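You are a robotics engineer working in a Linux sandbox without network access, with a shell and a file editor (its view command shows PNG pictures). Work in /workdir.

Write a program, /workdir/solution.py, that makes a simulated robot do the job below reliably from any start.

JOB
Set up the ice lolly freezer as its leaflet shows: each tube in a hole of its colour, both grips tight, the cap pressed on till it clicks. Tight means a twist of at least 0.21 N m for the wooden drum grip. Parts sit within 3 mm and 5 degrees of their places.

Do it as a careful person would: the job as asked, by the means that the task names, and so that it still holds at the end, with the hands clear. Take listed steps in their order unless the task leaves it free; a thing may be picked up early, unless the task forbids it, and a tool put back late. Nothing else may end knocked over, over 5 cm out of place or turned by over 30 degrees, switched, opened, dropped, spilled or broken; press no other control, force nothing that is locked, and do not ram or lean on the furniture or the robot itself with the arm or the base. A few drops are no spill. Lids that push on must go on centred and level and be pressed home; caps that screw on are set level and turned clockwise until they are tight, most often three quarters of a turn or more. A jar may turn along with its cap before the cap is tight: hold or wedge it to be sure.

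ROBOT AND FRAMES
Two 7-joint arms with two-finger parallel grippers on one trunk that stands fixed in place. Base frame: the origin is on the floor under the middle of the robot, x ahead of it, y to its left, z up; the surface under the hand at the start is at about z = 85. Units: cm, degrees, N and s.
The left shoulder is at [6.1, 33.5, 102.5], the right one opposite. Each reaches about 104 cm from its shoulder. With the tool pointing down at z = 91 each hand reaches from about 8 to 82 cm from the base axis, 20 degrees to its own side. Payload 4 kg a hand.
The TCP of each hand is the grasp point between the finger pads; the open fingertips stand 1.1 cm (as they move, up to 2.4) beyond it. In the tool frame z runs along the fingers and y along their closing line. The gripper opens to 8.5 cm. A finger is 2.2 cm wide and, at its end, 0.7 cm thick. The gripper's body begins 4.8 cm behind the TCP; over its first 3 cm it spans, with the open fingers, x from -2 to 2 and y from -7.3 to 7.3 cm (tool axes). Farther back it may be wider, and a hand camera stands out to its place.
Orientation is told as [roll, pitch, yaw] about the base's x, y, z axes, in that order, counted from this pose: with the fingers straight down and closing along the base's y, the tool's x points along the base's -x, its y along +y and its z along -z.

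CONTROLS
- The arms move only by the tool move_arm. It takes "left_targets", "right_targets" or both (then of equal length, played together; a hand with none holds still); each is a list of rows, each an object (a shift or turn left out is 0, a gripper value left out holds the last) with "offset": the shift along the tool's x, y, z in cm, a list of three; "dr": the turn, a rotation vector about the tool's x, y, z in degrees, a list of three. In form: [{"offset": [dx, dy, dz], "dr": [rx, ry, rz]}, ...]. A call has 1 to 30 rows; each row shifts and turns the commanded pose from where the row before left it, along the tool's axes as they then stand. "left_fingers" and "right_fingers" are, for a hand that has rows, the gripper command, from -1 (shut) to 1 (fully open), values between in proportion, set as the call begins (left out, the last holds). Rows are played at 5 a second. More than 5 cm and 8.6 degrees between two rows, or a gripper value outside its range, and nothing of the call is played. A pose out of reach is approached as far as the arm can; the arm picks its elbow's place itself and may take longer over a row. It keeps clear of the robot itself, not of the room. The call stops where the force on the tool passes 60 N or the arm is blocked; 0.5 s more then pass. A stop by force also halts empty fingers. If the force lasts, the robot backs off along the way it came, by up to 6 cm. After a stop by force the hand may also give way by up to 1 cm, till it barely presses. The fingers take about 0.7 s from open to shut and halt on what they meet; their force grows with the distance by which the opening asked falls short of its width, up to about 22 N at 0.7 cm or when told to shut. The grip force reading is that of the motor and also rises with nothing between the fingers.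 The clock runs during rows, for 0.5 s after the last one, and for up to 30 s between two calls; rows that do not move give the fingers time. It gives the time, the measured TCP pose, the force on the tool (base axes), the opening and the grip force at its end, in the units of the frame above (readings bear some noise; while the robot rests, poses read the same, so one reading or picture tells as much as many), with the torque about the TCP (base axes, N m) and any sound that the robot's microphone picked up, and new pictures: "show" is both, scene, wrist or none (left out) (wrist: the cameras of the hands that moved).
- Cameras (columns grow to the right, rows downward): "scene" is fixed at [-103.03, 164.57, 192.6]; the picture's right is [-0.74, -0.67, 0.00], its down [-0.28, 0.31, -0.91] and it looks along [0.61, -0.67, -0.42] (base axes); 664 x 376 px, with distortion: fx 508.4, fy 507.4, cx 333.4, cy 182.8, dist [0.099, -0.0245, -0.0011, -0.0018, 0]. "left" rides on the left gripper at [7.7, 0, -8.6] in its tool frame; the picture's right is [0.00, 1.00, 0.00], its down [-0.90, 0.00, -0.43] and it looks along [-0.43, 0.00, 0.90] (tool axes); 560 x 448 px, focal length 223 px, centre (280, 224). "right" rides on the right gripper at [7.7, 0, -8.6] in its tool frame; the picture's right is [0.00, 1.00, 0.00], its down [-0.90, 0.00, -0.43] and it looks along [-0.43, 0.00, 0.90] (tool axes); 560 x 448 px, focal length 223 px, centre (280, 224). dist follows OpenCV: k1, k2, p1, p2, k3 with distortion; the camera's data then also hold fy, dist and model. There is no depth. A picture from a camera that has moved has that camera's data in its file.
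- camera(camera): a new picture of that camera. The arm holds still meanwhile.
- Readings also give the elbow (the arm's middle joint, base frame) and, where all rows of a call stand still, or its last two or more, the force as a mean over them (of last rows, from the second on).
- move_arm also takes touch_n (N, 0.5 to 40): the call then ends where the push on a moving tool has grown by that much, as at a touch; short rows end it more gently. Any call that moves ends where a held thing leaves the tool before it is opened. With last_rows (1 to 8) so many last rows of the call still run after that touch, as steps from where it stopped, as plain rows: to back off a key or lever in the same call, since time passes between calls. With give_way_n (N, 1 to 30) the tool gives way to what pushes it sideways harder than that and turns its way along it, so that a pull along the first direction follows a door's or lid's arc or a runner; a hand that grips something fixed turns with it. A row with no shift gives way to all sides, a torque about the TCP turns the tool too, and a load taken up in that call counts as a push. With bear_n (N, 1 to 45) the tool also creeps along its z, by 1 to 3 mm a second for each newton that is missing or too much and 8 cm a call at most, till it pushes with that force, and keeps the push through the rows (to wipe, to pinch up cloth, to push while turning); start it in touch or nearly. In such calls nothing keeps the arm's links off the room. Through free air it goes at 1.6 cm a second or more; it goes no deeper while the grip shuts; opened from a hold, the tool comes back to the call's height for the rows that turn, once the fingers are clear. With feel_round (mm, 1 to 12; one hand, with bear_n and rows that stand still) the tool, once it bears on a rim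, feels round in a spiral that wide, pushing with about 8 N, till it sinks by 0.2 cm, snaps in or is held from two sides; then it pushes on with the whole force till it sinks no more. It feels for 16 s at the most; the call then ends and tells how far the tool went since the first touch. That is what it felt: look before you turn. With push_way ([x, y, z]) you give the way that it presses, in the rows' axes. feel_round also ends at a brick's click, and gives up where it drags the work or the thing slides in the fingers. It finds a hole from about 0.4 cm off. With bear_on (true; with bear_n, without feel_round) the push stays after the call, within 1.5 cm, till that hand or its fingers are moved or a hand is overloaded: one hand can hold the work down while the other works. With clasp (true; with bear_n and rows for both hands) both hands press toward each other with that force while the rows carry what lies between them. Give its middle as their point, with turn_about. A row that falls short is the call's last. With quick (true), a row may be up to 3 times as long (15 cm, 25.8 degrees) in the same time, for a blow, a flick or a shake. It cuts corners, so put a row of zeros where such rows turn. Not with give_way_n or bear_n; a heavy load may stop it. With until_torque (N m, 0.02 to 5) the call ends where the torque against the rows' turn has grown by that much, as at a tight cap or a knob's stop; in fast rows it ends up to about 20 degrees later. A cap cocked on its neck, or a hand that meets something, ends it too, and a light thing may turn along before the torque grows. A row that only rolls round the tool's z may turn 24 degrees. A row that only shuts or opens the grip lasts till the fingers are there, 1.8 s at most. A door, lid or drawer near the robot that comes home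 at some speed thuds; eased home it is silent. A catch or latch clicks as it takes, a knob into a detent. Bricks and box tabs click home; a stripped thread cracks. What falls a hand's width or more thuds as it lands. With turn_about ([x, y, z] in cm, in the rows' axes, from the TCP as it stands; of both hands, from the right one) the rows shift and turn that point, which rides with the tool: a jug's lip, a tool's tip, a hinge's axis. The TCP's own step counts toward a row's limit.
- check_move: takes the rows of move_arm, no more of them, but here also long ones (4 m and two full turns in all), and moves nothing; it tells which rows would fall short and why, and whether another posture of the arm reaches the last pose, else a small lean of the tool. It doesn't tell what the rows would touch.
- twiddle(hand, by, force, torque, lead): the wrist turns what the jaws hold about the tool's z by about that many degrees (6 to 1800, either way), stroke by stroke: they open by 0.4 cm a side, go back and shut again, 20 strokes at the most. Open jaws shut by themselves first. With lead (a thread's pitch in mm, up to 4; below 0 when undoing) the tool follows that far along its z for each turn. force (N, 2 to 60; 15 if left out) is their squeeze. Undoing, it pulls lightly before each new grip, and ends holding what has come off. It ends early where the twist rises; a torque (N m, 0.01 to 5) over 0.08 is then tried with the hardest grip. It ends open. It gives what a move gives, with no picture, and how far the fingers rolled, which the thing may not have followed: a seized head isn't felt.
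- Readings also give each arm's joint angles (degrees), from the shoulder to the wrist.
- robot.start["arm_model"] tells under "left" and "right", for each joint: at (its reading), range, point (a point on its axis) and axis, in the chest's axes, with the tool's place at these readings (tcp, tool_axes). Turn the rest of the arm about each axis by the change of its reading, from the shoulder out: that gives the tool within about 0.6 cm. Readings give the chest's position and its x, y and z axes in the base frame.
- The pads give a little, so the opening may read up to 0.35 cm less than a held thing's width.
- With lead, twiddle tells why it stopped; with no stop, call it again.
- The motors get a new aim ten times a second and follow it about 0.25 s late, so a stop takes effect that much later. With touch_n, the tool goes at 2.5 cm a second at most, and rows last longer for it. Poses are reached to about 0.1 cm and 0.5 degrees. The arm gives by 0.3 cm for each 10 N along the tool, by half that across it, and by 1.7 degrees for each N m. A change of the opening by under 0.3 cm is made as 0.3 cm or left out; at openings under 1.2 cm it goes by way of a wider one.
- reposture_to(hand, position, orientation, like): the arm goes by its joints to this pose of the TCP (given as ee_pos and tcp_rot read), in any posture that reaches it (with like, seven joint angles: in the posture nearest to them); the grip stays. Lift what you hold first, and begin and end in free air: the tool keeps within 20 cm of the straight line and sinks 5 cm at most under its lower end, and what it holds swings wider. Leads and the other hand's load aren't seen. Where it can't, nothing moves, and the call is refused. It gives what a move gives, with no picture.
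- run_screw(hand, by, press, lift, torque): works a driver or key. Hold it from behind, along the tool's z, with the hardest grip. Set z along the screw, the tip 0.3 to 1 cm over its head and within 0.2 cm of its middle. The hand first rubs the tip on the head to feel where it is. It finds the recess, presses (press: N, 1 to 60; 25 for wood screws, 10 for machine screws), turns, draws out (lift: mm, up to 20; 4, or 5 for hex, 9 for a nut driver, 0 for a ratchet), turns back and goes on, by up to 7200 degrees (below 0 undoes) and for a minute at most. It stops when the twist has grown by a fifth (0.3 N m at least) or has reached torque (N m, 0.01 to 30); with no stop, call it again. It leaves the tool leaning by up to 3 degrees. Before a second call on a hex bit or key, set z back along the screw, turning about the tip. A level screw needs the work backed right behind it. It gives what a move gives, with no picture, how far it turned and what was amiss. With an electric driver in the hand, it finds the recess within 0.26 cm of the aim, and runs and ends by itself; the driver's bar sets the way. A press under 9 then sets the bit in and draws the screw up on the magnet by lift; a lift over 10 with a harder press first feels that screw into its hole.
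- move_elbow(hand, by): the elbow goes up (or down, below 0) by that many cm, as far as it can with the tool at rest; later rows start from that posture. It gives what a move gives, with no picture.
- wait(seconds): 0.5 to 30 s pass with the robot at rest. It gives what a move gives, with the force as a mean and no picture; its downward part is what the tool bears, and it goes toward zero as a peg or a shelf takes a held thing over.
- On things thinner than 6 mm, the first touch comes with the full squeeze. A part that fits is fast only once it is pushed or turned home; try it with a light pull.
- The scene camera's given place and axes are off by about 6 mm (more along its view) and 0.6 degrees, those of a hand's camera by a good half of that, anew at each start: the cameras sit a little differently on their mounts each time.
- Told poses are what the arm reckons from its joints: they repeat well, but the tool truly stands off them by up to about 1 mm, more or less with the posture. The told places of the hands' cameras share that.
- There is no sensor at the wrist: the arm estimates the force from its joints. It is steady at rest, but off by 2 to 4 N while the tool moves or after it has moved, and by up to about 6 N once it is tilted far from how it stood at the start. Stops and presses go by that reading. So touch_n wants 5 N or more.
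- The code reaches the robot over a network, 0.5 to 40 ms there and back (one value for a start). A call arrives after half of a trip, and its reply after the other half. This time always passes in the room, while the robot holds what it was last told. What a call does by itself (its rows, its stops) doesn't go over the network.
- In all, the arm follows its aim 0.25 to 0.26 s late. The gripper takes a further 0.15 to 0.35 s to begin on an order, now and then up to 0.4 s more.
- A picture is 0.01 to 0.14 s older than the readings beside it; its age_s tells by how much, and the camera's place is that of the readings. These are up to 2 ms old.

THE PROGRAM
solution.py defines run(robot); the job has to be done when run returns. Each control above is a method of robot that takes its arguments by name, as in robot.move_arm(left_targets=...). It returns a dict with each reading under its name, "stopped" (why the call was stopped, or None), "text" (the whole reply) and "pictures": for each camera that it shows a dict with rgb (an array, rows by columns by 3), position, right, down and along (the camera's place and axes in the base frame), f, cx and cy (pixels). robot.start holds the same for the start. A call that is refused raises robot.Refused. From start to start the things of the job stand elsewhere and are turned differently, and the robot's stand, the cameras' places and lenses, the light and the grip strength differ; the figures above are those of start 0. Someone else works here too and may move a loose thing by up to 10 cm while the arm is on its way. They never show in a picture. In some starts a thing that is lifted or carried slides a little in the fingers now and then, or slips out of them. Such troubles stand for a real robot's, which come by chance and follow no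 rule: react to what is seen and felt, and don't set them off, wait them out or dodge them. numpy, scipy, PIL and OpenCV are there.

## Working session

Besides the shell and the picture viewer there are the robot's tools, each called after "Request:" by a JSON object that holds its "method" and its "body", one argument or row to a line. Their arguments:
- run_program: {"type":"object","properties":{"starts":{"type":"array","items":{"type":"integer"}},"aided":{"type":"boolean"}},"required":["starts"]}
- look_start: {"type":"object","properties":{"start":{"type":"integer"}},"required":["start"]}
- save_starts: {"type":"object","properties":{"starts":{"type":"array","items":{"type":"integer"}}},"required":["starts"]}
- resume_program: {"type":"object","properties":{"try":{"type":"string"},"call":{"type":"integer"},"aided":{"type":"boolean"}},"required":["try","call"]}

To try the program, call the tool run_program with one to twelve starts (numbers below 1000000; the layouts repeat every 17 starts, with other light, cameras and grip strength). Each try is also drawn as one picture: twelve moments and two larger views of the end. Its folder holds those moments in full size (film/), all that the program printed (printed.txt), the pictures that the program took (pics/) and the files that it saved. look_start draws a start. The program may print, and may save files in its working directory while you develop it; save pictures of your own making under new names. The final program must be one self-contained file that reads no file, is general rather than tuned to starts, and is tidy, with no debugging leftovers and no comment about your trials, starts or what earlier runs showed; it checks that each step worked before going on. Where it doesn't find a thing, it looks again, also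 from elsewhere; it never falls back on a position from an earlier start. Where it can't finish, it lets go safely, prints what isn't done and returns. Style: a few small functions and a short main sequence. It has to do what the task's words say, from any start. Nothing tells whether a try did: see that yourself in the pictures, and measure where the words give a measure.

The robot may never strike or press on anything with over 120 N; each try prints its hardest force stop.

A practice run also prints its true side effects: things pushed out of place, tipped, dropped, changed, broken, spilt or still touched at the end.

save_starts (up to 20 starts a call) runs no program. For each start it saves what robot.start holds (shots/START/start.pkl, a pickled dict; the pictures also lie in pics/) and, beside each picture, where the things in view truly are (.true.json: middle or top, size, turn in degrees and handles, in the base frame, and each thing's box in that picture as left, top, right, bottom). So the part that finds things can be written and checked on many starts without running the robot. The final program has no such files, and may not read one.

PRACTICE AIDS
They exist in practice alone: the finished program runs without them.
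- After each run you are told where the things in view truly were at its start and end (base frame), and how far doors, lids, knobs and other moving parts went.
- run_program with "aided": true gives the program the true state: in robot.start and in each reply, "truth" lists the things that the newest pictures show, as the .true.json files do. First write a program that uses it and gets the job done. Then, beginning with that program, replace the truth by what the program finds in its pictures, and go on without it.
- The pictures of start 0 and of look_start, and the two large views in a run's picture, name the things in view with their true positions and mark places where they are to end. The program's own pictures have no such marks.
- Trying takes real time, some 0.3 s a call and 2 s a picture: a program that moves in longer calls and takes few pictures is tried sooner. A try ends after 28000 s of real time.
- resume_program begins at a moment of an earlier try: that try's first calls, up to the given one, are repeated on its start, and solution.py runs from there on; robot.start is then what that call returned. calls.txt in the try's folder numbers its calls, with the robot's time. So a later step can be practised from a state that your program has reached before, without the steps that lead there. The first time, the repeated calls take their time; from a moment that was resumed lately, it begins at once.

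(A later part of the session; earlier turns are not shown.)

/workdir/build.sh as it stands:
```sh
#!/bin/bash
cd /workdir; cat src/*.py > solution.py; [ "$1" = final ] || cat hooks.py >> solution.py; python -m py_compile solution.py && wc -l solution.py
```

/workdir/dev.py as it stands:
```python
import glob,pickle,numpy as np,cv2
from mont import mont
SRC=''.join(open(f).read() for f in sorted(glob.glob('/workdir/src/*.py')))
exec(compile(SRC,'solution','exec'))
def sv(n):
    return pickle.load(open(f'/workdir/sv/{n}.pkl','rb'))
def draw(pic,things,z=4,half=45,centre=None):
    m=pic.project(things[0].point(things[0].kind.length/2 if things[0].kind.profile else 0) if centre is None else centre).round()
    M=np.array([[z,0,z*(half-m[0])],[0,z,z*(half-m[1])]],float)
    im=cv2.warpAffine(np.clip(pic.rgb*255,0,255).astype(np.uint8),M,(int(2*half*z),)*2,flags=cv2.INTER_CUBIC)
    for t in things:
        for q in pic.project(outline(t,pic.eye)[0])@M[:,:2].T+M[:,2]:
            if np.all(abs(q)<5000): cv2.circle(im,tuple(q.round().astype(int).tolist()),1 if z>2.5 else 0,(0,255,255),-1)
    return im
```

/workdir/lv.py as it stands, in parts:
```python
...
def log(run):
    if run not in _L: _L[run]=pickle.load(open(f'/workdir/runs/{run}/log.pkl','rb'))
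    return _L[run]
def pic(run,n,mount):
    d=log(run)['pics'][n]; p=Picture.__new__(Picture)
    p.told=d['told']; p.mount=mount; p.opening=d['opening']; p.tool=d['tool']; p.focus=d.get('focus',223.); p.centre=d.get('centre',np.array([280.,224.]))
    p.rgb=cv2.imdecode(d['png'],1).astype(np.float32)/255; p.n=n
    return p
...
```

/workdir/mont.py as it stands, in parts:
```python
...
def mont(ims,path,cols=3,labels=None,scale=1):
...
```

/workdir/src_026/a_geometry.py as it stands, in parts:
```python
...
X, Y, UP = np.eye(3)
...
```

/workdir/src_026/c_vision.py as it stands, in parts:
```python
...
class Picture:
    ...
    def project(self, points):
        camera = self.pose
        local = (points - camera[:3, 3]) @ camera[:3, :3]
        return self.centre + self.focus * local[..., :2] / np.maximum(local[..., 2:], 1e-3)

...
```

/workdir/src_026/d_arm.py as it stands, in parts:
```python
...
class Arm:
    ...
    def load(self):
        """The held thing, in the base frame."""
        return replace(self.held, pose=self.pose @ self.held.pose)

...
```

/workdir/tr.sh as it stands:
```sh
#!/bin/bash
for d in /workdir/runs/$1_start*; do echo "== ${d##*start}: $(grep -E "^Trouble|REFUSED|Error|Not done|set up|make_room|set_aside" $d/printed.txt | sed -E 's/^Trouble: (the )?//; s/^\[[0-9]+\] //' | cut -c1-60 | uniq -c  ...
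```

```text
                                                                                                                                                                                                                                                                                                                                                                                                                                                                                                                                                                                                                                                                                                                                                                                                                                                                                                                                                                                                                                                                                                                                                                                                                                                                                                                                                                                                                                                                                                                                                                                                                                                                                                                                                                                                                                                                                                                                                                                                                                                                                                                                                                                                                                                                                                                                                                                                                                                                                   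                                                                                                     
END 1674.2

start 129: the program ran to its end; ended at 1396 s after 721 calls; force stops 0; side effects: none; picture: runs/026_start129/film.png
truly, at the start (base frame, cm): ice lolly drum middle [34.9, 18.0, 92.9], turned -90.0 degrees; tube plate middle [40.5, 46.0, 86.9], turned -90.0 degrees; red lolly tube middle [23.4, -27.5, 86.3], turned -169.0 degrees; green lolly tube middle [28.0, -2.5, 91.3], turned -90.0 degrees; orange lolly tube middle [46.8, -12.5, 91.3], turned -88.0 degrees; orange lolly tube middle [49.6, -17.7, 91.3], turned -66.0 degrees; green lolly tube middle [28.0, -7.5, 91.3], turned -90.0 degrees; red lolly tube middle [36.8, -7.4, 91.3], turned 100.0 degrees; red lolly tube middle [23.0, -12.5, 91.3], turned -90.0 degrees; green lolly tube middle [28.0, -12.5, 91.3], turned -90.0 degrees; orange lolly tube middle [33.0, -12.5, 91.3], turned -90.0 degrees; orange lolly tube middle [33.0, -17.5, 91.3], turned -90.0 degrees; green lolly tube middle [37.5, -21.8, 91.3], turned -87.0 degrees; red lolly tube middle [23.0, -17.5, 91.3], turned -90.0 degrees; salt basket middle [25.8, 53.7, 89.6], turned 19.0 degrees; yellow stick cup middle [41.0, -17.0, 91.3], turned -90.0 degrees
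truly, at the end (base frame, cm): ice lolly drum middle [34.9, 18.0, 92.9], turned -90.0 degrees; tube plate middle [35.6, 18.0, 99.4], turned 90.0 degrees; red lolly tube middle [33.8, 10.9, 95.6], turned 59.0 degrees; green lolly tube middle [40.7, 12.7, 95.6], turned -158.0 degrees; orange lolly tube middle [28.5, 19.9, 95.6], turned 26.0 degrees; orange lolly tube middle [28.5, 16.0, 95.6], turned 78.0 degrees; green lolly tube middle [40.8, 23.1, 95.6], turned -19.0 degrees; red lolly tube middle [37.4, 11.0, 95.6], turned -27.0 degrees; red lolly tube middle [33.7, 25.0, 95.6], turned -78.0 degrees; green lolly tube middle [30.4, 23.2, 95.6], turned 108.0 degrees; orange lolly tube middle [42.6, 16.0, 95.6], turned -141.0 degrees; orange lolly tube middle [42.8, 19.8, 95.6], turned -4.0 degrees; green lolly tube middle [30.5, 13.0, 95.6], turned -10.0 degrees; red lolly tube middle [37.5, 25.0, 95.6], turned -91.0 degrees; salt basket middle [35.7, 17.9, 98.4], turned 121.0 degrees; yellow stick cup middle [26.7, 9.2, 95.7], turned 136.0 degrees
                                                                                                                                                                                                                                                                                                                                                                                                                                                                                                                                                                                                                                                                                                                                                                                                                                                                                                                                                                                                                                                                                                                                                                                                                                                                                                                                                                                  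                                                                                                                                                                                                                                                                                                                                                                                                                                                                                                                                                                                                                                                                                                                                                                                                                                                                                                                                                                                                                                                                                                                                                                                                      
END 1396.4

start 130: the program ran to its end; ended at 1358 s after 716 calls; force stops 0; side effects: none; picture: runs/026_start130/film.png
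truly, at the start (base frame, cm): ice lolly drum middle [34.9, 23.0, 92.9], turned -90.0 degrees; tube plate middle [40.5, 51.0, 86.9], turned -90.0 degrees; red lolly tube middle [23.0, 2.5, 91.3], turned -90.0 degrees; green lolly tube middle [28.0, 2.5, 91.3], turned -90.0 degrees; orange lolly tube middle [33.0, 2.5, 91.3], turned -90.0 degrees; orange lolly tube middle [47.7, -7.1, 91.3], turned 49.0 degrees; green lolly tube middle [28.0, -2.5, 91.3], turned -90.0 degrees; red lolly tube middle [23.0, -2.5, 91.3], turned -90.0 degrees; red lolly tube middle [49.5, -13.2, 91.3], turned -28.0 degrees; green lolly tube middle [39.1, -22.2, 86.3], turned -154.0 degrees; orange lolly tube middle [33.0, -7.5, 91.3], turned -90.0 degrees; orange lolly tube middle [33.0, -12.5, 91.3], turned -90.0 degrees; green lolly tube middle [42.8, -18.3, 90.5], turned 166.0 degrees; red lolly tube middle [23.0, -12.5, 91.3], turned -90.0 degrees; salt basket middle [25.2, 59.2, 89.6], turned -156.0 degrees; yellow stick cup middle [38.7, -10.5, 91.3], turned 31.0 degrees
truly, at the end (base frame, cm): ice lolly drum middle [34.9, 23.0, 92.9], turned -90.0 degrees; tube plate middle [35.5, 23.1, 99.4], turned 90.0 degrees; green lolly tube middle [40.7, 28.2, 95.6], turned 74.0 degrees; orange lolly tube middle [42.4, 21.1, 95.6], turned -83.0 degrees; orange lolly tube middle [28.5, 21.1, 95.6], turned 125.0 degrees; green lolly tube middle [40.6, 17.9, 95.6], turned -161.0 degrees; red lolly tube middle [37.5, 30.0, 95.6], turned -48.0 degrees; red lolly tube middle [33.6, 16.0, 95.6], turned 21.0 degrees; green lolly tube middle [30.5, 17.8, 95.6], turned 136.0 degrees; orange lolly tube middle [28.4, 24.9, 95.6], turned 119.0 degrees; orange lolly tube middle [42.6, 24.8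, 95.6], turned -89.0 degrees; green lolly tube middle [30.4, 28.2, 95.6], turned -115.0 degrees; red lolly tube middle [37.3, 16.0, 95.6], turned 159.0 degrees; salt basket middle [35.5, 23.2, 98.4], turned 125.0 degrees; yellow stick cup middle [26.6, 14.3, 95.7], turned -108.0 degrees; wooden drum grip middle [35.5, 10.0, 102.5], turned 172.0 degrees
                                                                                                                                                                                                                                                                                                                                                                                                                                                                                                                                                                                                                                                                                                                                                                                                                                                                                                                                                                                                                                                                                                                                                                                                                                                                                                                                                                                                                                                                                                                                                                                                                                                                                                                                                                                                                                                                                                                                                                                                                                                                                                                            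                                                                                                                                                                                                                                                                                                                                                                                                                                                            
END 1358.3

start 131: the program ran to its end; ended at 1509 s after 803 calls; force stops 0; side effects: none; picture: runs/026_start131/film.png
truly, at the start (base frame, cm): ice lolly drum middle [34.9, 23.0, 92.9], turned -90.0 degrees; tube plate middle [40.5, 51.0, 86.9], turned -90.0 degrees; red lolly tube middle [23.0, 2.5, 91.3], turned -90.0 degrees; green lolly tube middle [28.0, 2.5, 91.3], turned -90.0 degrees; orange lolly tube middle [33.0, 2.5, 91.3], turned -90.0 degrees; orange lolly tube middle [48.8, -7.8, 91.3], turned -15.0 degrees; green lolly tube middle [38.0, -23.6, 86.3], turned 180.0 degrees; red lolly tube middle [23.0, -2.5, 91.3], turned -90.0 degrees; red lolly tube middle [23.0, -7.5, 91.3], turned -90.0 degrees; green lolly tube middle [31.5, -22.5, 86.3], turned 3.0 degrees; orange lolly tube middle [50.4, -14.4, 91.3], turned -28.0 degrees; orange lolly tube middle [39.1, 2.6, 91.3], turned 101.0 degrees; green lolly tube middle [28.0, -12.5, 91.3], turned -90.0 degrees; red lolly tube middle [28.0, -7.5, 91.3], turned -17.0 degrees; salt basket middle [23.7, 55.0, 89.6], turned -90.0 degrees; yellow stick cup middle [40.6, -10.1, 91.3], turned 94.0 degrees
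truly, at the end (base frame, cm): ice lolly drum middle [34.9, 23.0, 92.9], turned -90.0 degrees; tube plate middle [35.6, 23.0, 99.4], turned 90.0 degrees; red lolly tube middle [37.5, 30.0, 95.6], turned 1.0 degrees; green lolly tube middle [40.6, 17.9, 95.6], turned -76.0 degrees; orange lolly tube middle [42.6, 21.0, 95.6], turned -90.0 degrees; orange lolly tube middle [28.5, 24.9, 95.6], turned 102.0 degrees; green lolly tube middle [30.5, 28.1, 95.6], turned 136.0 degrees; red lolly tube middle [37.6, 16.1, 95.6], turned 97.0 degrees; red lolly tube middle [33.8, 30.1, 95.6], turned -80.0 degrees; green lolly tube middle [30.6, 17.8, 95.6], turned -16.0 degrees; orange lolly tube middle [28.6, 21.1, 95.6], turned -53.0 degrees; orange lolly tube middle [42.6, 24.9, 95.6], turned 115.0 degrees; green lolly tube middle [40.8, 28.2, 95.6], turned 56.0 degrees; red lolly tube middle [33.8, 15.9, 95.6], turned 59.0 degrees; salt basket middle [35.6, 23.1, 98.4], turned -167.0 degrees; yellow stick cup middle [26.7, 14.2, 95.7], turned -45.0 degrees
                                                                                                                                                                                                                                                                                                                                                                                                                                                                                                                                                                                                                                                                                                                                                                                                                                                                                                                                                                                                                                                                                                                                                                                                                                                                                                                                                                                   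                                                                                                                                                                                                                                                                                                                                                                                                                                                                                                                                                                                                                                                                                                                                                                                                                                                                                                                                                                                                                                                                                                                                                                                                     
END 1509.2
```

```bash
cd /workdir; ./tr.sh 026 20; for d in runs/026_start*; do echo "${d##*start}: tight $(grep -c 'torque' $d/printed.txt) snap $(grep -c -i 'snap\|click' $d/printed.txt) thud $(grep -c -i 'thud' $d/printed.txt)"; done; ls runs/026_start120 runs/026_start120/film
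```

```text
== 120: basket has left the fingers;basket is not in its place;red tube has left the fingers;red tube is not in its place;The freezer is set up.;
== 121: plate has left the fingers;plate is not in its place;plate has left the fingers;plate is not in its place;The freezer is set up.;
== 122: The freezer is set up.;
== 123: The freezer is set up.;
== 124: grip has left the fingers;grip is not in its place;The freezer is set up.;
== 125: The freezer is set up.;
== 126: basket has left the fingers;basket is not in its place;red tube has left the fingers;red tube is not in its place;The freezer is set up.;
== 127: The freezer is set up.;
== 128: green tube has left the fingers;green tube is not in its place;green tube has left the fingers;green tube is not in its place;The freezer is set up.;
== 129: The freezer is set up.;
== 130: The freezer is set up.;
== 131: cap is not where it was;cap is not in its place;The freezer is set up.;
120: tight 2 snap 1 thud 2
121: tight 2 snap 1 thud 2
122: tight 2 snap 1 thud 0
123: tight 2 snap 1 thud 0
124: tight 2 snap 1 thud 0
125: tight 2 snap 1 thud 0
126: tight 2 snap 1 thud 1
127: tight 2 snap 1 thud 0
128: tight 2 snap 1 thud 0
129: tight 2 snap 1 thud 0
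130: tight 2 snap 1 thud 0
131: tight 2 snap 1 thud 0
runs/026_start120:
calls.txt
film
film.png
log.pkl
pics
printed.txt
solution.py
steps.pkl

runs/026_start120/film:
00_0s.png
01_67s.png
02_93s.png
03_129s.png
04_166s.png
05_262s.png
06_346s.png
07_667s.png
08_866s.png
09_1220s.png
10_1430s.png
11_1627s.png
```

```bash
cd /workdir; export OMP_NUM_THREADS=1; cat > endv.py <<'E'
"""the last hand pictures that show the filled plate"""
from lv import *
ims=[];labs=[]
for run in sys.argv[1:]:
    L=log(run); f=[f for f in L['fits'] if f['kind']=='holder'][-1]; p=pic(run,f['pics'][0],f['mount'])
    st=pickle.load(open(f'runs/{run}/steps.pkl','rb'))[-1]; c=[t for t in st['things'] if t[0]=='plate'][0][1][:3,3]
    m=p.project(c+2*UP).round().astype(int); im=cv2.copyMakeBorder((p.rgb*255).astype(np.uint8),200,200,200,200,0)[m[1]+60:m[1]+340,m[0]+60:m[0]+340]
    ims.append(np.ascontiguousarray(im)); labs.append(run[-3:])
mont(ims,'/workdir/v/a.png',cols=4,labels=labs)
E
python endv.py $(ls runs | grep 026_)
```

```text
(no output)
```

View /workdir/v/a.png

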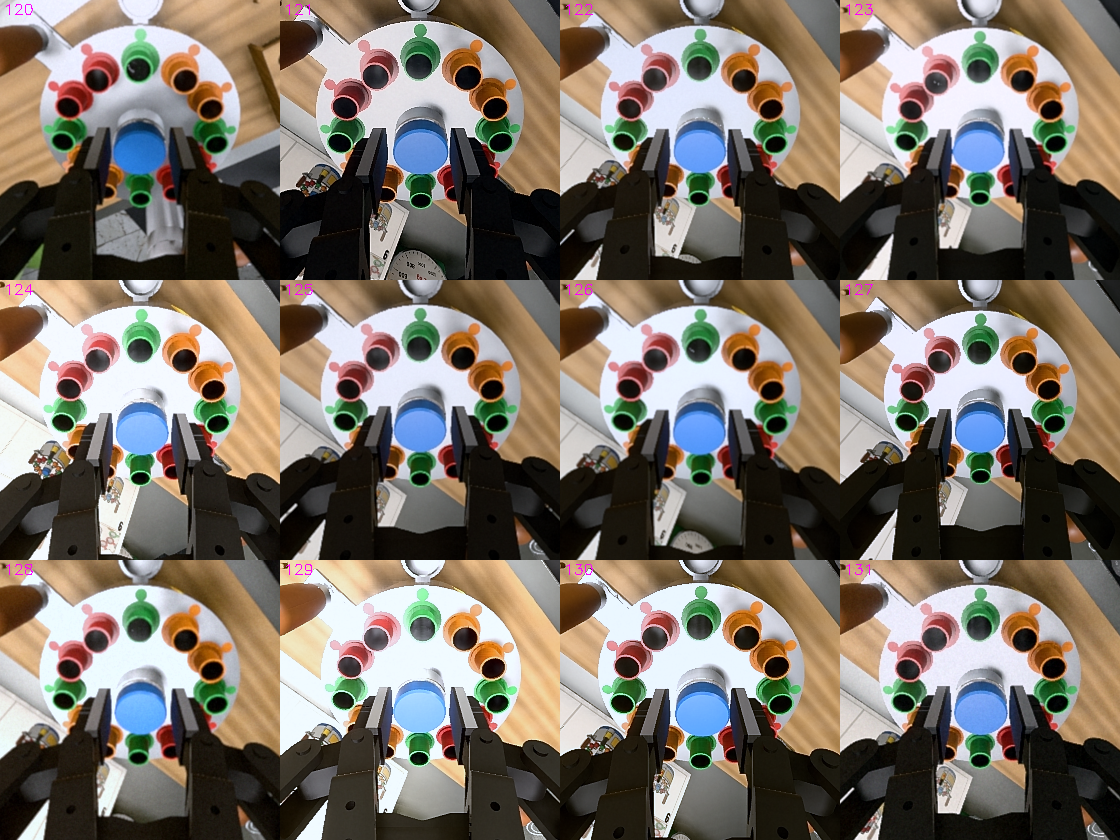

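```bash
cd /workdir; ./build.sh final; cp solution.py final_027.py; awk 'length>120' solution.py; grep -n "open(\|pickle\|truth\|TODO" solution.py; python -m pyflakes solution.py 2>&1 | head -5
```

```text
1427 solution.py
python3.13: No module named pyflakes
```

Request:
{"method": "run_program", "body": {
  "starts": [132,133,134,135,136,137,138,139,140,141,142,143]
}}

```text
start 132: the program ran to its end; ended at 1414 s after 745 calls; force stops 0; side effects: none; picture: runs/027_start132/film.png
truly, at the start (base frame, cm): ice lolly drum middle [39.9, 13.0, 92.9], turned -90.0 degrees; tube plate middle [45.5, 41.0, 86.9], turned -90.0 degrees; red lolly tube middle [40.1, -32.4, 86.3], turned 17.0 degrees; green lolly tube middle [33.0, -7.5, 91.3], turned -90.0 degrees; orange lolly tube middle [38.0, -7.5, 91.3], turned -90.0 degrees; orange lolly tube middle [38.0, -12.5, 91.3], turned -90.0 degrees; green lolly tube middle [33.0, -12.5, 91.3], turned -90.0 degrees; red lolly tube middle [55.0, -21.0, 91.3], turned 46.0 degrees; red lolly tube middle [35.5, -32.5, 86.3], turned -161.0 degrees; green lolly tube middle [33.0, -17.5, 91.3], turned -90.0 degrees; orange lolly tube middle [38.0, -17.5, 91.3], turned -90.0 degrees; orange lolly tube middle [38.0, -22.5, 91.3], turned -90.0 degrees; green lolly tube middle [44.7, -28.2, 90.5], turned -84.0 degrees; red lolly tube middle [28.0, -22.5, 91.3], turned -90.0 degrees; salt basket middle [30.8, 50.4, 89.6], turned -16.0 degrees; yellow stick cup middle [47.8, -20.5, 91.3], turned 10.0 degrees
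truly, at the end (base frame, cm): ice lolly drum middle [39.9, 13.0, 92.9], turned -90.0 degrees; tube plate middle [40.5, 13.0, 99.4], turned -90.0 degrees; red lolly tube middle [38.7, 6.0, 95.6], turned 122.0 degrees; green lolly tube middle [45.5, 7.8, 95.6], turned -120.0 degrees; orange lolly tube middle [47.6, 10.9, 95.6], turned -151.0 degrees; orange lolly tube middle [47.7, 14.7, 95.6], turned -87.0 degrees; green lolly tube middle [45.8, 18.1, 95.6], turned 27.0 degrees; red lolly tube middle [42.4, 6.1, 95.6], turned -14.0 degrees; red lolly tube middle [38.5, 20.1, 95.6], turned 57.0 degrees; green lolly tube middle [35.5, 18.1, 95.6], turned 102.0 degrees; orange lolly tube middle [33.6, 14.9, 95.6], turned 37.0 degrees; orange lolly tube middle [33.6, 11.0, 95.6], turned 58.0 degrees; green lolly tube middle [35.5, 7.8, 95.6], turned 122.0 degrees; red lolly tube middle [42.4, 19.9, 95.6], turned 7.0 degrees; salt basket middle [40.5, 13.1, 98.4], turned 104.0 degrees; yellow stick cup middle [31.5, 4.1, 95.7], turned -88.0 degrees
The freezer is set up.

start 133: the program ran to its end; ended at 1450 s after 762 calls; force stops 0; side effects: none; picture: runs/027_start133/film.png
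truly, at the start (base frame, cm): ice lolly drum middle [46.7, 14.8, 92.9], turned -178.0 degrees; tube plate middle [50.5, 46.0, 86.9], turned -90.0 degrees; red lolly tube middle [33.0, -2.5, 91.3], turned -90.0 degrees; green lolly tube middle [38.0, -2.5, 91.3], turned -90.0 degrees; orange lolly tube middle [43.0, -2.5, 91.3], turned -90.0 degrees; orange lolly tube middle [48.2, -11.6, 91.3], turned -123.0 degrees; green lolly tube middle [38.0, -7.5, 91.3], turned -90.0 degrees; red lolly tube middle [33.0, -7.5, 91.3], turned -90.0 degrees; red lolly tube middle [33.0, -12.5, 91.3], turned -90.0 degrees; green lolly tube middle [38.0, -12.5, 91.3], turned -90.0 degrees; orange lolly tube middle [56.9, -14.8, 91.3], turned -149.0 degrees; orange lolly tube middle [44.3, -27.5, 86.3], turned 177.0 degrees; green lolly tube middle [38.0, -17.5, 91.3], turned -90.0 degrees; red lolly tube middle [49.7, -23.2, 90.5], turned 13.0 degrees; salt basket middle [34.9, 52.7, 89.6], turned 39.0 degrees; yellow stick cup middle [51.0, -17.0, 91.3], turned -90.0 degrees
truly, at the end (base frame, cm): ice lolly drum middle [46.7, 14.8, 92.9], turned -178.0 degrees; tube plate middle [46.7, 14.3, 99.4], turned -178.0 degrees; red lolly tube middle [39.7, 12.2, 95.6], turned 45.0 degrees; green lolly tube middle [52.0, 9.4, 95.6], turned 166.0 degrees; orange lolly tube middle [45.1, 7.2, 95.6], turned 2.0 degrees; orange lolly tube middle [48.9, 7.3, 95.6], turned 176.0 degrees; green lolly tube middle [41.7, 9.1, 95.6], turned 93.0 degrees; red lolly tube middle [53.8, 12.5, 95.6], turned -120.0 degrees; red lolly tube middle [53.8, 16.4, 95.6], turned -151.0 degrees; green lolly tube middle [51.8, 19.5, 95.6], turned -68.0 degrees; orange lolly tube middle [44.5, 21.2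, 95.6], turned -95.0 degrees; orange lolly tube middle [48.4, 21.3, 95.6], turned 47.0 degrees; green lolly tube middle [41.3, 19.3, 95.6], turned -126.0 degrees; red lolly tube middle [39.7, 16.0, 95.6], turned 7.0 degrees; salt basket middle [46.7, 14.3, 98.4], turned -109.0 degrees; yellow stick cup middle [37.5, 22.9, 95.7], turned -72.0 degrees
Trouble: the orange tube has left the fingers
Trouble: the orange tube is not in its place
The freezer is set up.

start 134: the program ran to its end; ended at 1451 s after 771 calls; force stops 0; side effects: none; picture: runs/027_start134/film.png
truly, at the start (base frame, cm): ice lolly drum middle [44.9, 23.0, 92.9], turned -90.0 degrees; tube plate middle [50.5, 51.0, 86.9], turned -90.0 degrees; red lolly tube middle [48.6, 4.0, 91.3], turned -80.0 degrees; green lolly tube middle [38.0, 2.5, 91.3], turned -90.0 degrees; orange lolly tube middle [43.0, 2.5, 91.3], turned -90.0 degrees; orange lolly tube middle [43.0, -2.5, 91.3], turned -90.0 degrees; green lolly tube middle [38.0, -2.5, 91.3], turned -90.0 degrees; red lolly tube middle [50.4, -7.9, 91.3], turned -52.0 degrees; red lolly tube middle [43.9, -18.2, 90.5], turned -37.0 degrees; green lolly tube middle [38.0, -7.5, 91.3], turned -90.0 degrees; orange lolly tube middle [57.0, -14.3, 91.3], turned 138.0 degrees; orange lolly tube middle [43.0, -12.5, 91.3], turned -90.0 degrees; green lolly tube middle [38.0, -12.5, 91.3], turned -90.0 degrees; red lolly tube middle [37.2, -18.3, 90.5], turned 90.0 degrees; salt basket middle [33.7, 55.0, 89.6], turned -90.0 degrees; yellow stick cup middle [49.3, -15.3, 91.3], turned 91.0 degrees
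truly, at the end (base frame, cm): ice lolly drum middle [44.9, 23.0, 92.9], turned -90.0 degrees; tube plate middle [45.6, 22.9, 99.4], turned 90.0 degrees; red lolly tube middle [47.3, 15.9, 95.6], turned 83.0 degrees; green lolly tube middle [40.5, 28.1, 95.6], turned 65.0 degrees; orange lolly tube middle [52.6, 20.9, 95.6], turned -141.0 degrees; orange lolly tube middle [52.6, 24.7, 95.6], turned 175.0 degrees; green lolly tube middle [40.5, 17.7, 95.6], turned 64.0 degrees; red lolly tube middle [43.7, 29.9, 95.6], turned 17.0 degrees; red lolly tube middle [43.7, 15.8, 95.6], turned 2.0 degrees; green lolly tube middle [50.6, 17.7, 95.6], turned -165.0 degrees; orange lolly tube middle [38.4, 21.0, 95.6], turned 111.0 degrees; orange lolly tube middle [38.6, 24.8, 95.6], turned 121.0 degrees; green lolly tube middle [50.8, 28.0, 95.6], turned 66.0 degrees; red lolly tube middle [47.4, 29.8, 95.6], turned 132.0 degrees; salt basket middle [45.7, 22.9, 98.4], turned 23.0 degrees; yellow stick cup middle [36.6, 14.1, 95.7], turned -28.0 degrees
Trouble: the grip has left the fingers
Trouble: the grip is not in its place
The freezer is set up.

start 135: the program ran to its end; ended at 1342 s after 699 calls; force stops 0; side effects: none; picture: runs/027_start135/film.png
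truly, at the start (base frame, cm): ice lolly drum middle [34.9, 28.0, 92.9], turned -90.0 degrees; tube plate middle [40.3, 59.5, 86.9], turned -86.0 degrees; red lolly tube middle [21.7, -13.2, 90.5], turned 140.0 degrees; green lolly tube middle [28.0, 7.5, 91.3], turned -90.0 degrees; orange lolly tube middle [33.0, 7.5, 91.3], turned -90.0 degrees; orange lolly tube middle [33.0, 2.5, 91.3], turned -90.0 degrees; green lolly tube middle [28.0, 2.5, 91.3], turned -90.0 degrees; red lolly tube middle [47.2, -9.1, 91.3], turned 139.0 degrees; red lolly tube middle [38.4, 6.4, 91.3], turned 35.0 degrees; green lolly tube middle [28.0, -2.5, 91.3], turned -90.0 degrees; orange lolly tube middle [50.0, -2.1, 91.3], turned 38.0 degrees; orange lolly tube middle [33.0, -7.5, 91.3], turned -90.0 degrees; green lolly tube middle [38.9, -0.9, 91.3], turned 152.0 degrees; red lolly tube middle [23.0, -7.5, 91.3], turned -90.0 degrees; salt basket middle [24.8, 64.2, 89.6], turned -78.0 degrees; yellow stick cup middle [40.8, -11.6, 91.3], turned -51.0 degrees
truly, at the end (base frame, cm): ice lolly drum middle [34.9, 28.0, 92.9], turned -90.0 degrees; tube plate middle [35.5, 28.1, 99.4], turned 90.0 degrees; red lolly tube middle [37.4, 35.0, 95.6], turned -119.0 degrees; green lolly tube middle [30.5, 23.0, 95.6], turned 71.0 degrees; orange lolly tube middle [28.6, 30.1, 95.6], turned 99.0 degrees; orange lolly tube middle [42.5, 30.1, 95.6], turned 104.0 degrees; green lolly tube middle [30.2, 33.3, 95.6], turned 60.0 degrees; red lolly tube middle [33.6, 35.2, 95.6], turned -145.0 degrees; red lolly tube middle [33.7, 21.1, 95.6], turned 48.0 degrees; green lolly tube middle [40.7, 33.3, 95.6], turned -14.0 degrees; orange lolly tube middle [28.6, 26.2, 95.6], turned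 127.0 degrees; orange lolly tube middle [42.4, 26.1, 95.6], turned -58.0 degrees; green lolly tube middle [40.5, 22.9, 95.6], turned 164.0 degrees; red lolly tube middle [37.4, 21.2, 95.6], turned 121.0 degrees; salt basket middle [35.5, 28.0, 98.4], turned 34.0 degrees; yellow stick cup middle [26.6, 19.3, 95.7], turned 176.0 degrees
The freezer is set up.

start 136: the program ran to its end; ended at 1309 s after 700 calls; force stops 0; side effects: none; picture: runs/027_start136/film.png
truly, at the start (base frame, cm): ice lolly drum middle [34.9, 18.0, 92.9], turned -90.0 degrees; tube plate middle [40.5, 46.0, 86.9], turned -90.0 degrees; red lolly tube middle [23.0, -2.5, 91.3], turned -90.0 degrees; green lolly tube middle [28.0, -2.5, 91.3], turned -90.0 degrees; orange lolly tube middle [33.0, -2.5, 91.3], turned -90.0 degrees; orange lolly tube middle [45.0, -13.3, 91.3], turned -94.0 degrees; green lolly tube middle [25.9, -23.2, 90.5], turned -41.0 degrees; red lolly tube middle [38.0, -4.2, 91.3], turned -137.0 degrees; red lolly tube middle [42.0, -20.3, 91.3], turned -124.0 degrees; green lolly tube middle [23.0, -12.5, 91.3], turned 73.0 degrees; orange lolly tube middle [33.0, -12.5, 91.3], turned -90.0 degrees; orange lolly tube middle [35.2, -27.5, 86.3], turned 179.0 degrees; green lolly tube middle [28.0, -17.5, 91.3], turned -90.0 degrees; red lolly tube middle [23.0, -17.5, 91.3], turned -90.0 degrees; salt basket middle [24.7, 55.9, 89.6], turned -176.0 degrees; yellow stick cup middle [49.2, -18.9, 91.3], turned 37.0 degrees
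truly, at the end (base frame, cm): ice lolly drum middle [34.9, 18.0, 92.9], turned -90.0 degrees; tube plate middle [35.5, 18.0, 99.4], turned 90.0 degrees; red lolly tube middle [37.3, 11.1, 95.6], turned -180.0 degrees; green lolly tube middle [40.6, 12.7, 95.6], turned -82.0 degrees; orange lolly tube middle [42.5, 15.9, 95.6], turned -90.0 degrees; orange lolly tube middle [28.5, 19.9, 95.6], turned 6.0 degrees; green lolly tube middle [30.3, 12.9, 95.6], turned 40.0 degrees; red lolly tube middle [37.4, 24.9, 95.6], turned 155.0 degrees; red lolly tube middle [33.8, 25.0, 95.6], turned -43.0 degrees; green lolly tube middle [40.9, 23.1, 95.6], turned -121.0 degrees; orange lolly tube middle [42.5, 19.8, 95.6], turned 172.0 degrees; orange lolly tube middle [28.4, 16.2, 95.6], turned -104.0 degrees; green lolly tube middle [30.5, 23.2, 95.6], turned 56.0 degrees; red lolly tube middle [33.6, 10.9, 95.6], turned -38.0 degrees; salt basket middle [35.5, 18.1, 98.4], turned 94.0 degrees; yellow stick cup middle [26.7, 9.2, 95.7], turned -84.0 degrees
The freezer is set up.

start 137: the program ran to its end; ended at 1497 s after 778 calls; force stops 0; side effects: none; picture: runs/027_start137/film.png
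truly, at the start (base frame, cm): ice lolly drum middle [38.3, 20.5, 92.9], turned 14.0 degrees; tube plate middle [40.3, 50.5, 86.9], turned -89.0 degrees; red lolly tube middle [23.4, 1.8, 91.3], turned -89.0 degrees; green lolly tube middle [28.4, 1.9, 91.3], turned -89.0 degrees; orange lolly tube middle [33.4, 2.0, 91.3], turned -89.0 degrees; orange lolly tube middle [33.5, -3.0, 91.3], turned -89.0 degrees; green lolly tube middle [28.5, -3.1, 91.3], turned -89.0 degrees; red lolly tube middle [49.5, -10.4, 91.3], turned 75.0 degrees; red lolly tube middle [23.6, -8.2, 91.3], turned -89.0 degrees; green lolly tube middle [28.6, -8.1, 91.3], turned -89.0 degrees; orange lolly tube middle [26.9, -23.1, 86.3], turned -10.0 degrees; orange lolly tube middle [33.6, -13.0, 91.3], turned -89.0 degrees; green lolly tube middle [49.6, -15.7, 91.3], turned 168.0 degrees; red lolly tube middle [23.6, -13.2, 91.3], turned -89.0 degrees; salt basket middle [21.4, 67.8, 87.2], turned -6.0 degrees; yellow stick cup middle [41.6, -12.4, 91.3], turned -89.0 degrees
truly, at the end (base frame, cm): ice lolly drum middle [38.3, 20.5, 92.9], turned 14.0 degrees; tube plate middle [38.1, 21.0, 99.4], turned -166.0 degrees; red lolly tube middle [31.8, 17.4, 95.6], turned 91.0 degrees; green lolly tube middle [41.9, 27.2, 95.6], turned 31.0 degrees; orange lolly tube middle [38.2, 13.6, 95.6], turned -34.0 degrees; orange lolly tube middle [41.8, 14.6, 95.6], turned 104.0 degrees; green lolly tube middle [44.5, 17.3, 95.6], turned 138.0 degrees; red lolly tube middle [44.5, 24.5, 95.6], turned 84.0 degrees; red lolly tube middle [30.7, 21.2, 95.6], turned -173.0 degrees; green lolly tube middle [34.3, 14.8, 95.6], turned 114.0 degrees; orange lolly tube middle [38.3, 28.3, 95.6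], turned 57.0 degrees; red lolly tube middle [45.3, 20.8, 95.6], turned -153.0 degrees; salt basket middle [38.2, 20.8, 98.4], turned 105.0 degrees; yellow stick cup middle [48.9, 14.7, 95.7], turned -142.0 degrees; wooden drum grip middle [50.8, 24.2, 102.5], turned -64.0 degrees; wooden drum grip middle [25.6, 17.8, 102.5], turned 36.0 degrees
Trouble: the grip has left the fingers
Trouble: the grip is not in its place
The freezer is set up.

start 138: the program ran to its end; ended at 1394 s after 741 calls; force stops 0; side effects: none; picture: runs/027_start138/film.png
truly, at the start (base frame, cm): ice lolly drum middle [34.9, 13.0, 92.9], turned -90.0 degrees; tube plate middle [41.8, 47.0, 86.9], turned 96.0 degrees; red lolly tube middle [23.0, -7.5, 91.3], turned -90.0 degrees; green lolly tube middle [28.0, -7.5, 91.3], turned -90.0 degrees; orange lolly tube middle [38.7, -7.7, 91.3], turned 58.0 degrees; orange lolly tube middle [37.0, -16.6, 91.3], turned 127.0 degrees; green lolly tube middle [16.8, -30.6, 86.1], turned -57.0 degrees; red lolly tube middle [23.0, -12.5, 91.3], turned -90.0 degrees; red lolly tube middle [23.0, -17.5, 91.3], turned -90.0 degrees; green lolly tube middle [28.0, -17.5, 91.3], turned -90.0 degrees; orange lolly tube middle [50.9, -18.7, 91.3], turned -90.0 degrees; orange lolly tube middle [37.2, -23.4, 91.3], turned -110.0 degrees; green lolly tube middle [28.9, -32.3, 86.3], turned 157.0 degrees; red lolly tube middle [23.0, -22.5, 91.3], turned -90.0 degrees; salt basket middle [23.7, 45.0, 89.6], turned -90.0 degrees; yellow stick cup middle [43.9, -24.2, 91.3], turned -9.0 degrees
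truly, at the end (base frame, cm): ice lolly drum middle [34.9, 13.0, 92.9], turned -90.0 degrees; tube plate middle [35.5, 12.9, 99.4], turned -90.0 degrees; red lolly tube middle [37.4, 19.8, 95.6], turned 0.0 degrees; green lolly tube middle [40.5, 7.8, 95.6], turned -60.0 degrees; orange lolly tube middle [42.5, 10.9, 95.6], turned -65.0 degrees; orange lolly tube middle [42.5, 14.7, 95.6], turned 135.0 degrees; green lolly tube middle [30.4, 7.7, 95.6], turned 73.0 degrees; red lolly tube middle [37.4, 6.1, 95.6], turned 92.0 degrees; red lolly tube middle [33.6, 5.9, 95.6], turned -75.0 degrees; green lolly tube middle [40.7, 18.0, 95.6], turned 83.0 degrees; orange lolly tube middle [28.5, 14.9, 95.6], turned 167.0 degrees; orange lolly tube middle [28.4, 11.2, 95.6], turned -158.0 degrees; green lolly tube middle [30.5, 18.1, 95.6], turned 134.0 degrees; red lolly tube middle [33.7, 20.0, 95.6], turned 16.0 degrees; salt basket middle [35.6, 12.9, 98.4], turned 37.0 degrees; yellow stick cup middle [26.7, 4.1, 95.7], turned -112.0 degrees
The freezer is set up.

start 139: the program ran to its end; ended at 2255 s after 1123 calls; force stops 0; side effects: none; picture: runs/027_start139/film.png
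truly, at the start (base frame, cm): ice lolly drum middle [41.0, 22.1, 92.9], turned -90.0 degrees; tube plate middle [49.6, 57.0, 86.9], turned -1.0 degrees; red lolly tube middle [29.0, 1.7, 91.3], turned -90.0 degrees; green lolly tube middle [34.0, 1.7, 91.3], turned -90.0 degrees; orange lolly tube middle [39.0, 1.7, 91.3], turned -90.0 degrees; orange lolly tube middle [39.0, -3.3, 91.3], turned -90.0 degrees; green lolly tube middle [34.0, -3.3, 91.3], turned -90.0 degrees; red lolly tube middle [29.0, -3.3, 91.3], turned -90.0 degrees; red lolly tube middle [29.0, -8.3, 91.3], turned -90.0 degrees; green lolly tube middle [34.0, -8.3, 91.3], turned -90.0 degrees; orange lolly tube middle [53.0, -8.3, 91.3], turned 16.0 degrees; orange lolly tube middle [50.8, -13.9, 91.3], turned -82.0 degrees; green lolly tube middle [34.0, -13.3, 91.3], turned -90.0 degrees; red lolly tube middle [29.0, -13.3, 91.3], turned -90.0 degrees; salt basket middle [33.3, 66.2, 87.3], turned -25.0 degrees; yellow stick cup middle [56.2, -14.2, 91.3], turned -80.0 degrees
truly, at the end (base frame, cm): ice lolly drum middle [41.0, 22.1, 92.9], turned -91.0 degrees; tube plate middle [41.6, 22.2, 99.4], turned -91.0 degrees; red lolly tube middle [43.5, 15.1, 95.6], turned 139.0 degrees; green lolly tube middle [36.4, 17.2, 95.6], turned 85.0 degrees; orange lolly tube middle [48.5, 20.1, 95.6], turned -122.0 degrees; orange lolly tube middle [48.6, 24.0, 95.6], turned -12.0 degrees; green lolly tube middle [36.5, 27.4, 95.6], turned 60.0 degrees; red lolly tube middle [43.6, 29.2, 95.6], turned -38.0 degrees; red lolly tube middle [39.7, 29.3, 95.6], turned -38.0 degrees; green lolly tube middle [46.5, 17.0, 95.6], turned -153.0 degrees; orange lolly tube middle [34.6, 24.2, 95.6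], turned 121.0 degrees; orange lolly tube middle [34.4, 20.5, 95.6], turned -69.0 degrees; green lolly tube middle [46.8, 27.3, 95.6], turned 60.0 degrees; red lolly tube middle [39.6, 15.1, 95.6], turned -77.0 degrees; salt basket middle [41.4, 22.2, 98.4], turned -86.0 degrees; yellow stick cup middle [32.6, 13.4, 95.7], turned 175.0 degrees
Trouble: the basket is not where it was
Trouble: the basket is not in its place
Trouble: the next part is not in sight and in reach
Trouble: the basket is not in its place
Trouble: the next part is not in sight and in reach
Trouble: the basket is not in its place
Trouble: the orange tube has left the fingers
Trouble: the orange tube is not in its place
The freezer is set up.

start 140: the program ran to its end; ended at 1356 s after 717 calls; force stops 0; side effects: none; picture: runs/027_start140/film.png
truly, at the start (base frame, cm): ice lolly drum middle [34.9, 18.0, 92.9], turned -90.0 degrees; tube plate middle [40.5, 46.0, 86.9], turned -90.0 degrees; red lolly tube middle [38.4, -20.1, 91.3], turned -170.0 degrees; green lolly tube middle [28.0, -2.5, 91.3], turned -90.0 degrees; orange lolly tube middle [33.0, -2.5, 91.3], turned -90.0 degrees; orange lolly tube middle [33.0, -7.5, 91.3], turned -90.0 degrees; green lolly tube middle [39.3, -7.6, 91.3], turned 81.0 degrees; red lolly tube middle [23.0, -7.5, 91.3], turned -90.0 degrees; red lolly tube middle [23.0, -12.5, 91.3], turned -90.0 degrees; green lolly tube middle [28.0, -12.5, 91.3], turned -90.0 degrees; orange lolly tube middle [33.0, -12.5, 91.3], turned -90.0 degrees; orange lolly tube middle [48.6, -18.1, 91.3], turned 12.0 degrees; green lolly tube middle [30.7, -26.6, 86.3], turned -137.0 degrees; red lolly tube middle [23.0, -17.5, 91.3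], turned -90.0 degrees; salt basket middle [23.7, 50.0, 89.6], turned -90.0 degrees; yellow stick cup middle [38.9, -13.9, 91.3], turned -41.0 degrees
truly, at the end (base frame, cm): ice lolly drum middle [34.9, 18.1, 92.9], turned -90.0 degrees; tube plate middle [35.4, 18.2, 99.4], turned 91.0 degrees; red lolly tube middle [33.6, 25.2, 95.6], turned -78.0 degrees; green lolly tube middle [40.5, 13.1, 95.6], turned -86.0 degrees; orange lolly tube middle [42.4, 16.3, 95.6], turned -137.0 degrees; orange lolly tube middle [42.5, 20.0, 95.6], turned -75.0 degrees; green lolly tube middle [30.4, 23.4, 95.6], turned -128.0 degrees; red lolly tube middle [37.4, 11.3, 95.6], turned 88.0 degrees; red lolly tube middle [33.6, 11.2, 95.6], turned -115.0 degrees; green lolly tube middle [40.7, 23.4, 95.6], turned 67.0 degrees; orange lolly tube middle [28.4, 20.0, 95.6], turned 135.0 degrees; orange lolly tube middle [28.4, 16.3, 95.6], turned -30.0 degrees; green lolly tube middle [30.4, 13.0, 95.6], turned 165.0 degrees; salt basket middle [35.5, 18.3, 98.4], turned 10.0 degrees; yellow stick cup middle [26.7, 9.3, 95.7], turned -178.0 degrees; wooden drum grip middle [35.4, 31.2, 102.5], turned 85.0 degrees
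The freezer is set up.

start 141: the program ran to its end; ended at 1345 s after 720 calls; force stops 0; side effects: none; picture: runs/027_start141/film.png
truly, at the start (base frame, cm): ice lolly drum middle [34.9, 18.0, 92.9], turned -90.0 degrees; tube plate middle [40.5, 46.0, 86.9], turned -90.0 degrees; red lolly tube middle [37.9, -2.8, 91.3], turned -22.0 degrees; green lolly tube middle [28.0, -2.5, 91.3], turned -90.0 degrees; orange lolly tube middle [48.1, -16.4, 91.3], turned 86.0 degrees; orange lolly tube middle [33.0, -7.5, 91.3], turned -90.0 degrees; green lolly tube middle [28.0, -7.5, 91.3], turned -90.0 degrees; red lolly tube middle [23.0, -7.5, 91.3], turned -90.0 degrees; red lolly tube middle [23.0, -12.5, 91.3], turned -90.0 degrees; green lolly tube middle [28.0, -12.5, 91.3], turned -90.0 degrees; orange lolly tube middle [33.0, -12.5, 91.3], turned -90.0 degrees; orange lolly tube middle [35.9, -21.4, 91.3], turned 68.0 degrees; green lolly tube middle [24.3, -23.2, 90.5], turned 54.0 degrees; red lolly tube middle [30.1, -21.2, 91.3], turned 35.0 degrees; salt basket middle [23.7, 50.0, 89.6], turned -90.0 degrees; yellow stick cup middle [41.8, -20.0, 91.3], turned 25.0 degrees
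truly, at the end (base frame, cm): ice lolly drum middle [34.9, 18.0, 92.9], turned -90.0 degrees; tube plate middle [35.5, 18.0, 99.4], turned 90.0 degrees; red lolly tube middle [37.3, 11.1, 95.6], turned 167.0 degrees; green lolly tube middle [40.6, 12.7, 95.6], turned -168.0 degrees; orange lolly tube middle [28.5, 16.3, 95.6], turned -126.0 degrees; orange lolly tube middle [42.3, 16.0, 95.6], turned -151.0 degrees; green lolly tube middle [30.4, 23.3, 95.6], turned 57.0 degrees; red lolly tube middle [37.4, 25.0, 95.6], turned -45.0 degrees; red lolly tube middle [33.5, 25.1, 95.6], turned -89.0 degrees; green lolly tube middle [30.4, 12.9, 95.6], turned 76.0 degrees; orange lolly tube middle [42.5, 19.8, 95.6], turned 0.0 degrees; orange lolly tube middle [28.5, 20.0, 95.6], turned 151.0 degrees; green lolly tube middle [40.8, 23.1, 95.6], turned -141.0 degrees; red lolly tube middle [33.6, 11.0, 95.6], turned 52.0 degrees; salt basket middle [35.5, 17.9, 98.4], turned 17.0 degrees; yellow stick cup middle [26.7, 9.2, 95.7], turned -70.0 degrees
The freezer is set up.

start 142: the program ran to its end; ended at 2222 s after 1140 calls; force stops 0; side effects: none; picture: runs/027_start142/film.png
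truly, at the start (base frame, cm): ice lolly drum middle [39.9, 8.0, 92.9], turned -90.0 degrees; tube plate middle [45.5, 36.0, 86.9], turned -90.0 degrees; red lolly tube middle [42.7, -33.2, 90.5], turned 0.0 degrees; green lolly tube middle [33.0, -12.5, 91.3], turned -90.0 degrees; orange lolly tube middle [38.0, -12.5, 91.3], turned -90.0 degrees; orange lolly tube middle [38.0, -17.5, 91.3], turned -90.0 degrees; green lolly tube middle [33.0, -17.5, 91.3], turned -90.0 degrees; red lolly tube middle [28.0, -17.5, 91.3], turned -90.0 degrees; red lolly tube middle [28.0, -22.5, 91.3], turned -90.0 degrees; green lolly tube middle [33.0, -22.5, 91.3], turned -90.0 degrees; orange lolly tube middle [38.0, -22.5, 91.3], turned -90.0 degrees; orange lolly tube middle [37.9, -31.1, 91.3], turned -22.0 degrees; green lolly tube middle [33.0, -27.5, 91.3], turned -90.0 degrees; red lolly tube middle [28.2, -33.2, 90.5], turned -105.0 degrees; salt basket middle [28.7, 40.0, 89.6], turned -90.0 degrees; yellow stick cup middle [49.2, -28.7, 91.3], turned -13.0 degrees
truly, at the end (base frame, cm): ice lolly drum middle [39.9, 8.0, 92.9], turned -90.0 degrees; tube plate middle [40.6, 8.0, 99.4], turned 90.0 degrees; red lolly tube middle [42.4, 1.1, 95.6], turned 103.0 degrees; green lolly tube middle [45.7, 13.1, 95.6], turned -136.0 degrees; orange lolly tube middle [47.5, 6.0, 95.6], turned -121.0 degrees; orange lolly tube middle [47.7, 9.7, 95.6], turned -90.0 degrees; green lolly tube middle [35.5, 2.9, 95.6], turned 108.0 degrees; red lolly tube middle [38.7, 15.1, 95.6], turned -32.0 degrees; red lolly tube middle [38.7, 0.9, 95.6], turned -60.0 degrees; green lolly tube middle [35.5, 13.3, 95.6], turned -123.0 degrees; orange lolly tube middle [33.7, 10.1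, 95.6], turned 179.0 degrees; orange lolly tube middle [33.4, 6.3, 95.6], turned -29.0 degrees; green lolly tube middle [45.6, 2.8, 95.6], turned -15.0 degrees; red lolly tube middle [42.6, 14.9, 95.6], turned 154.0 degrees; salt basket middle [40.7, 8.2, 98.4], turned 43.0 degrees; yellow stick cup middle [31.6, -0.7, 95.7], turned -118.0 degrees
Trouble: the grip has left the fingers
Trouble: the grip is not in its place
Trouble: the basket has left the fingers
Trouble: the basket is not in its place
Trouble: the red tube has left the fingers
Trouble: the red tube is not in its place
Trouble: the red tube has left the fingers
Trouble: the red tube is not in its place
Trouble: the green tube has left the fingers
Trouble: the green tube is not in its place
Trouble: the green tube has left the fingers
Trouble: the green tube is not in its place
The freezer is set up.

start 143: the program ran to its end; ended at 1337 s after 725 calls; force stops 0; side effects: none; picture: runs/027_start143/film.png
truly, at the start (base frame, cm): ice lolly drum middle [34.9, 18.0, 92.9], turned -90.0 degrees; tube plate middle [40.5, 46.0, 86.9], turned -90.0 degrees; red lolly tube middle [23.0, -2.5, 91.3], turned -90.0 degrees; green lolly tube middle [28.0, -2.5, 91.3], turned -90.0 degrees; orange lolly tube middle [36.6, -1.5, 91.3], turned -168.0 degrees; orange lolly tube middle [33.0, -7.5, 91.3], turned -90.0 degrees; green lolly tube middle [28.0, -7.5, 91.3], turned -90.0 degrees; red lolly tube middle [23.0, -7.5, 91.3], turned -90.0 degrees; red lolly tube middle [23.0, -12.5, 91.3], turned -90.0 degrees; green lolly tube middle [41.8, -19.6, 91.3], turned 61.0 degrees; orange lolly tube middle [33.0, -12.5, 91.3], turned -90.0 degrees; orange lolly tube middle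 [36.3, -27.5, 86.3], turned -3.0 degrees; green lolly tube middle [27.5, -27.5, 86.3], turned 177.0 degrees; red lolly tube middle [23.0, -17.5, 91.3], turned -90.0 degrees; salt basket middle [24.8, 56.2, 89.6], turned 91.0 degrees; yellow stick cup middle [50.8, -12.3, 91.3], turned 172.0 degrees
truly, at the end (base frame, cm): ice lolly drum middle [34.9, 18.0, 92.9], turned -90.0 degrees; tube plate middle [35.4, 18.0, 99.4], turned 90.0 degrees; red lolly tube middle [33.6, 25.1, 95.6], turned -23.0 degrees; green lolly tube middle [40.5, 12.7, 95.6], turned -170.0 degrees; orange lolly tube middle [28.4, 19.9, 95.6], turned -19.0 degrees; orange lolly tube middle [42.4, 15.9, 95.6], turned -141.0 degrees; green lolly tube middle [40.5, 23.0, 95.6], turned 84.0 degrees; red lolly tube middle [33.5, 10.9, 95.6], turned -90.0 degrees; red lolly tube middle [37.2, 10.9, 95.6], turned 92.0 degrees; green lolly tube middle [30.3, 23.1, 95.6], turned 141.0 degrees; orange lolly tube middle [42.4, 19.7, 95.6], turned 4.0 degrees; orange lolly tube middle [28.3, 16.0, 95.6], turned -165.0 degrees; green lolly tube middle [30.3, 12.7, 95.6], turned 121.0 degrees; red lolly tube middle [37.3, 25.0, 95.6], turned -12.0 degrees; salt basket middle [35.5, 17.8, 98.4], turned -167.0 degrees; yellow stick cup middle [26.6, 9.1, 95.7], turned 71.0 degrees
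The freezer is set up.
```

```bash
cd /workdir; ls runs/027_start140; ls runs/027_start140/pics | tail -6; grep -i "twiddle" runs/027_start140/calls.txt | cut -c1-250 | head; tail -3 runs/027_start140/calls.txt | cut -c1-200; grep -i "snap\|click" runs/027_start140/calls.txt | head -3 | cut -c1-200
```

```text
calls.txt
film
film.png
pics
printed.txt
solution.py
752_left.json
752_left.png
762_left.json
762_left.png
765_left.json
765_left.png
220 446.2 s twiddle
221 510.9 s twiddle
270 648.8 s twiddle
271 710.9 s twiddle
715 1351.0 s camera
716 1351.9 s move_elbow
717 1356.2 s move_arm
```

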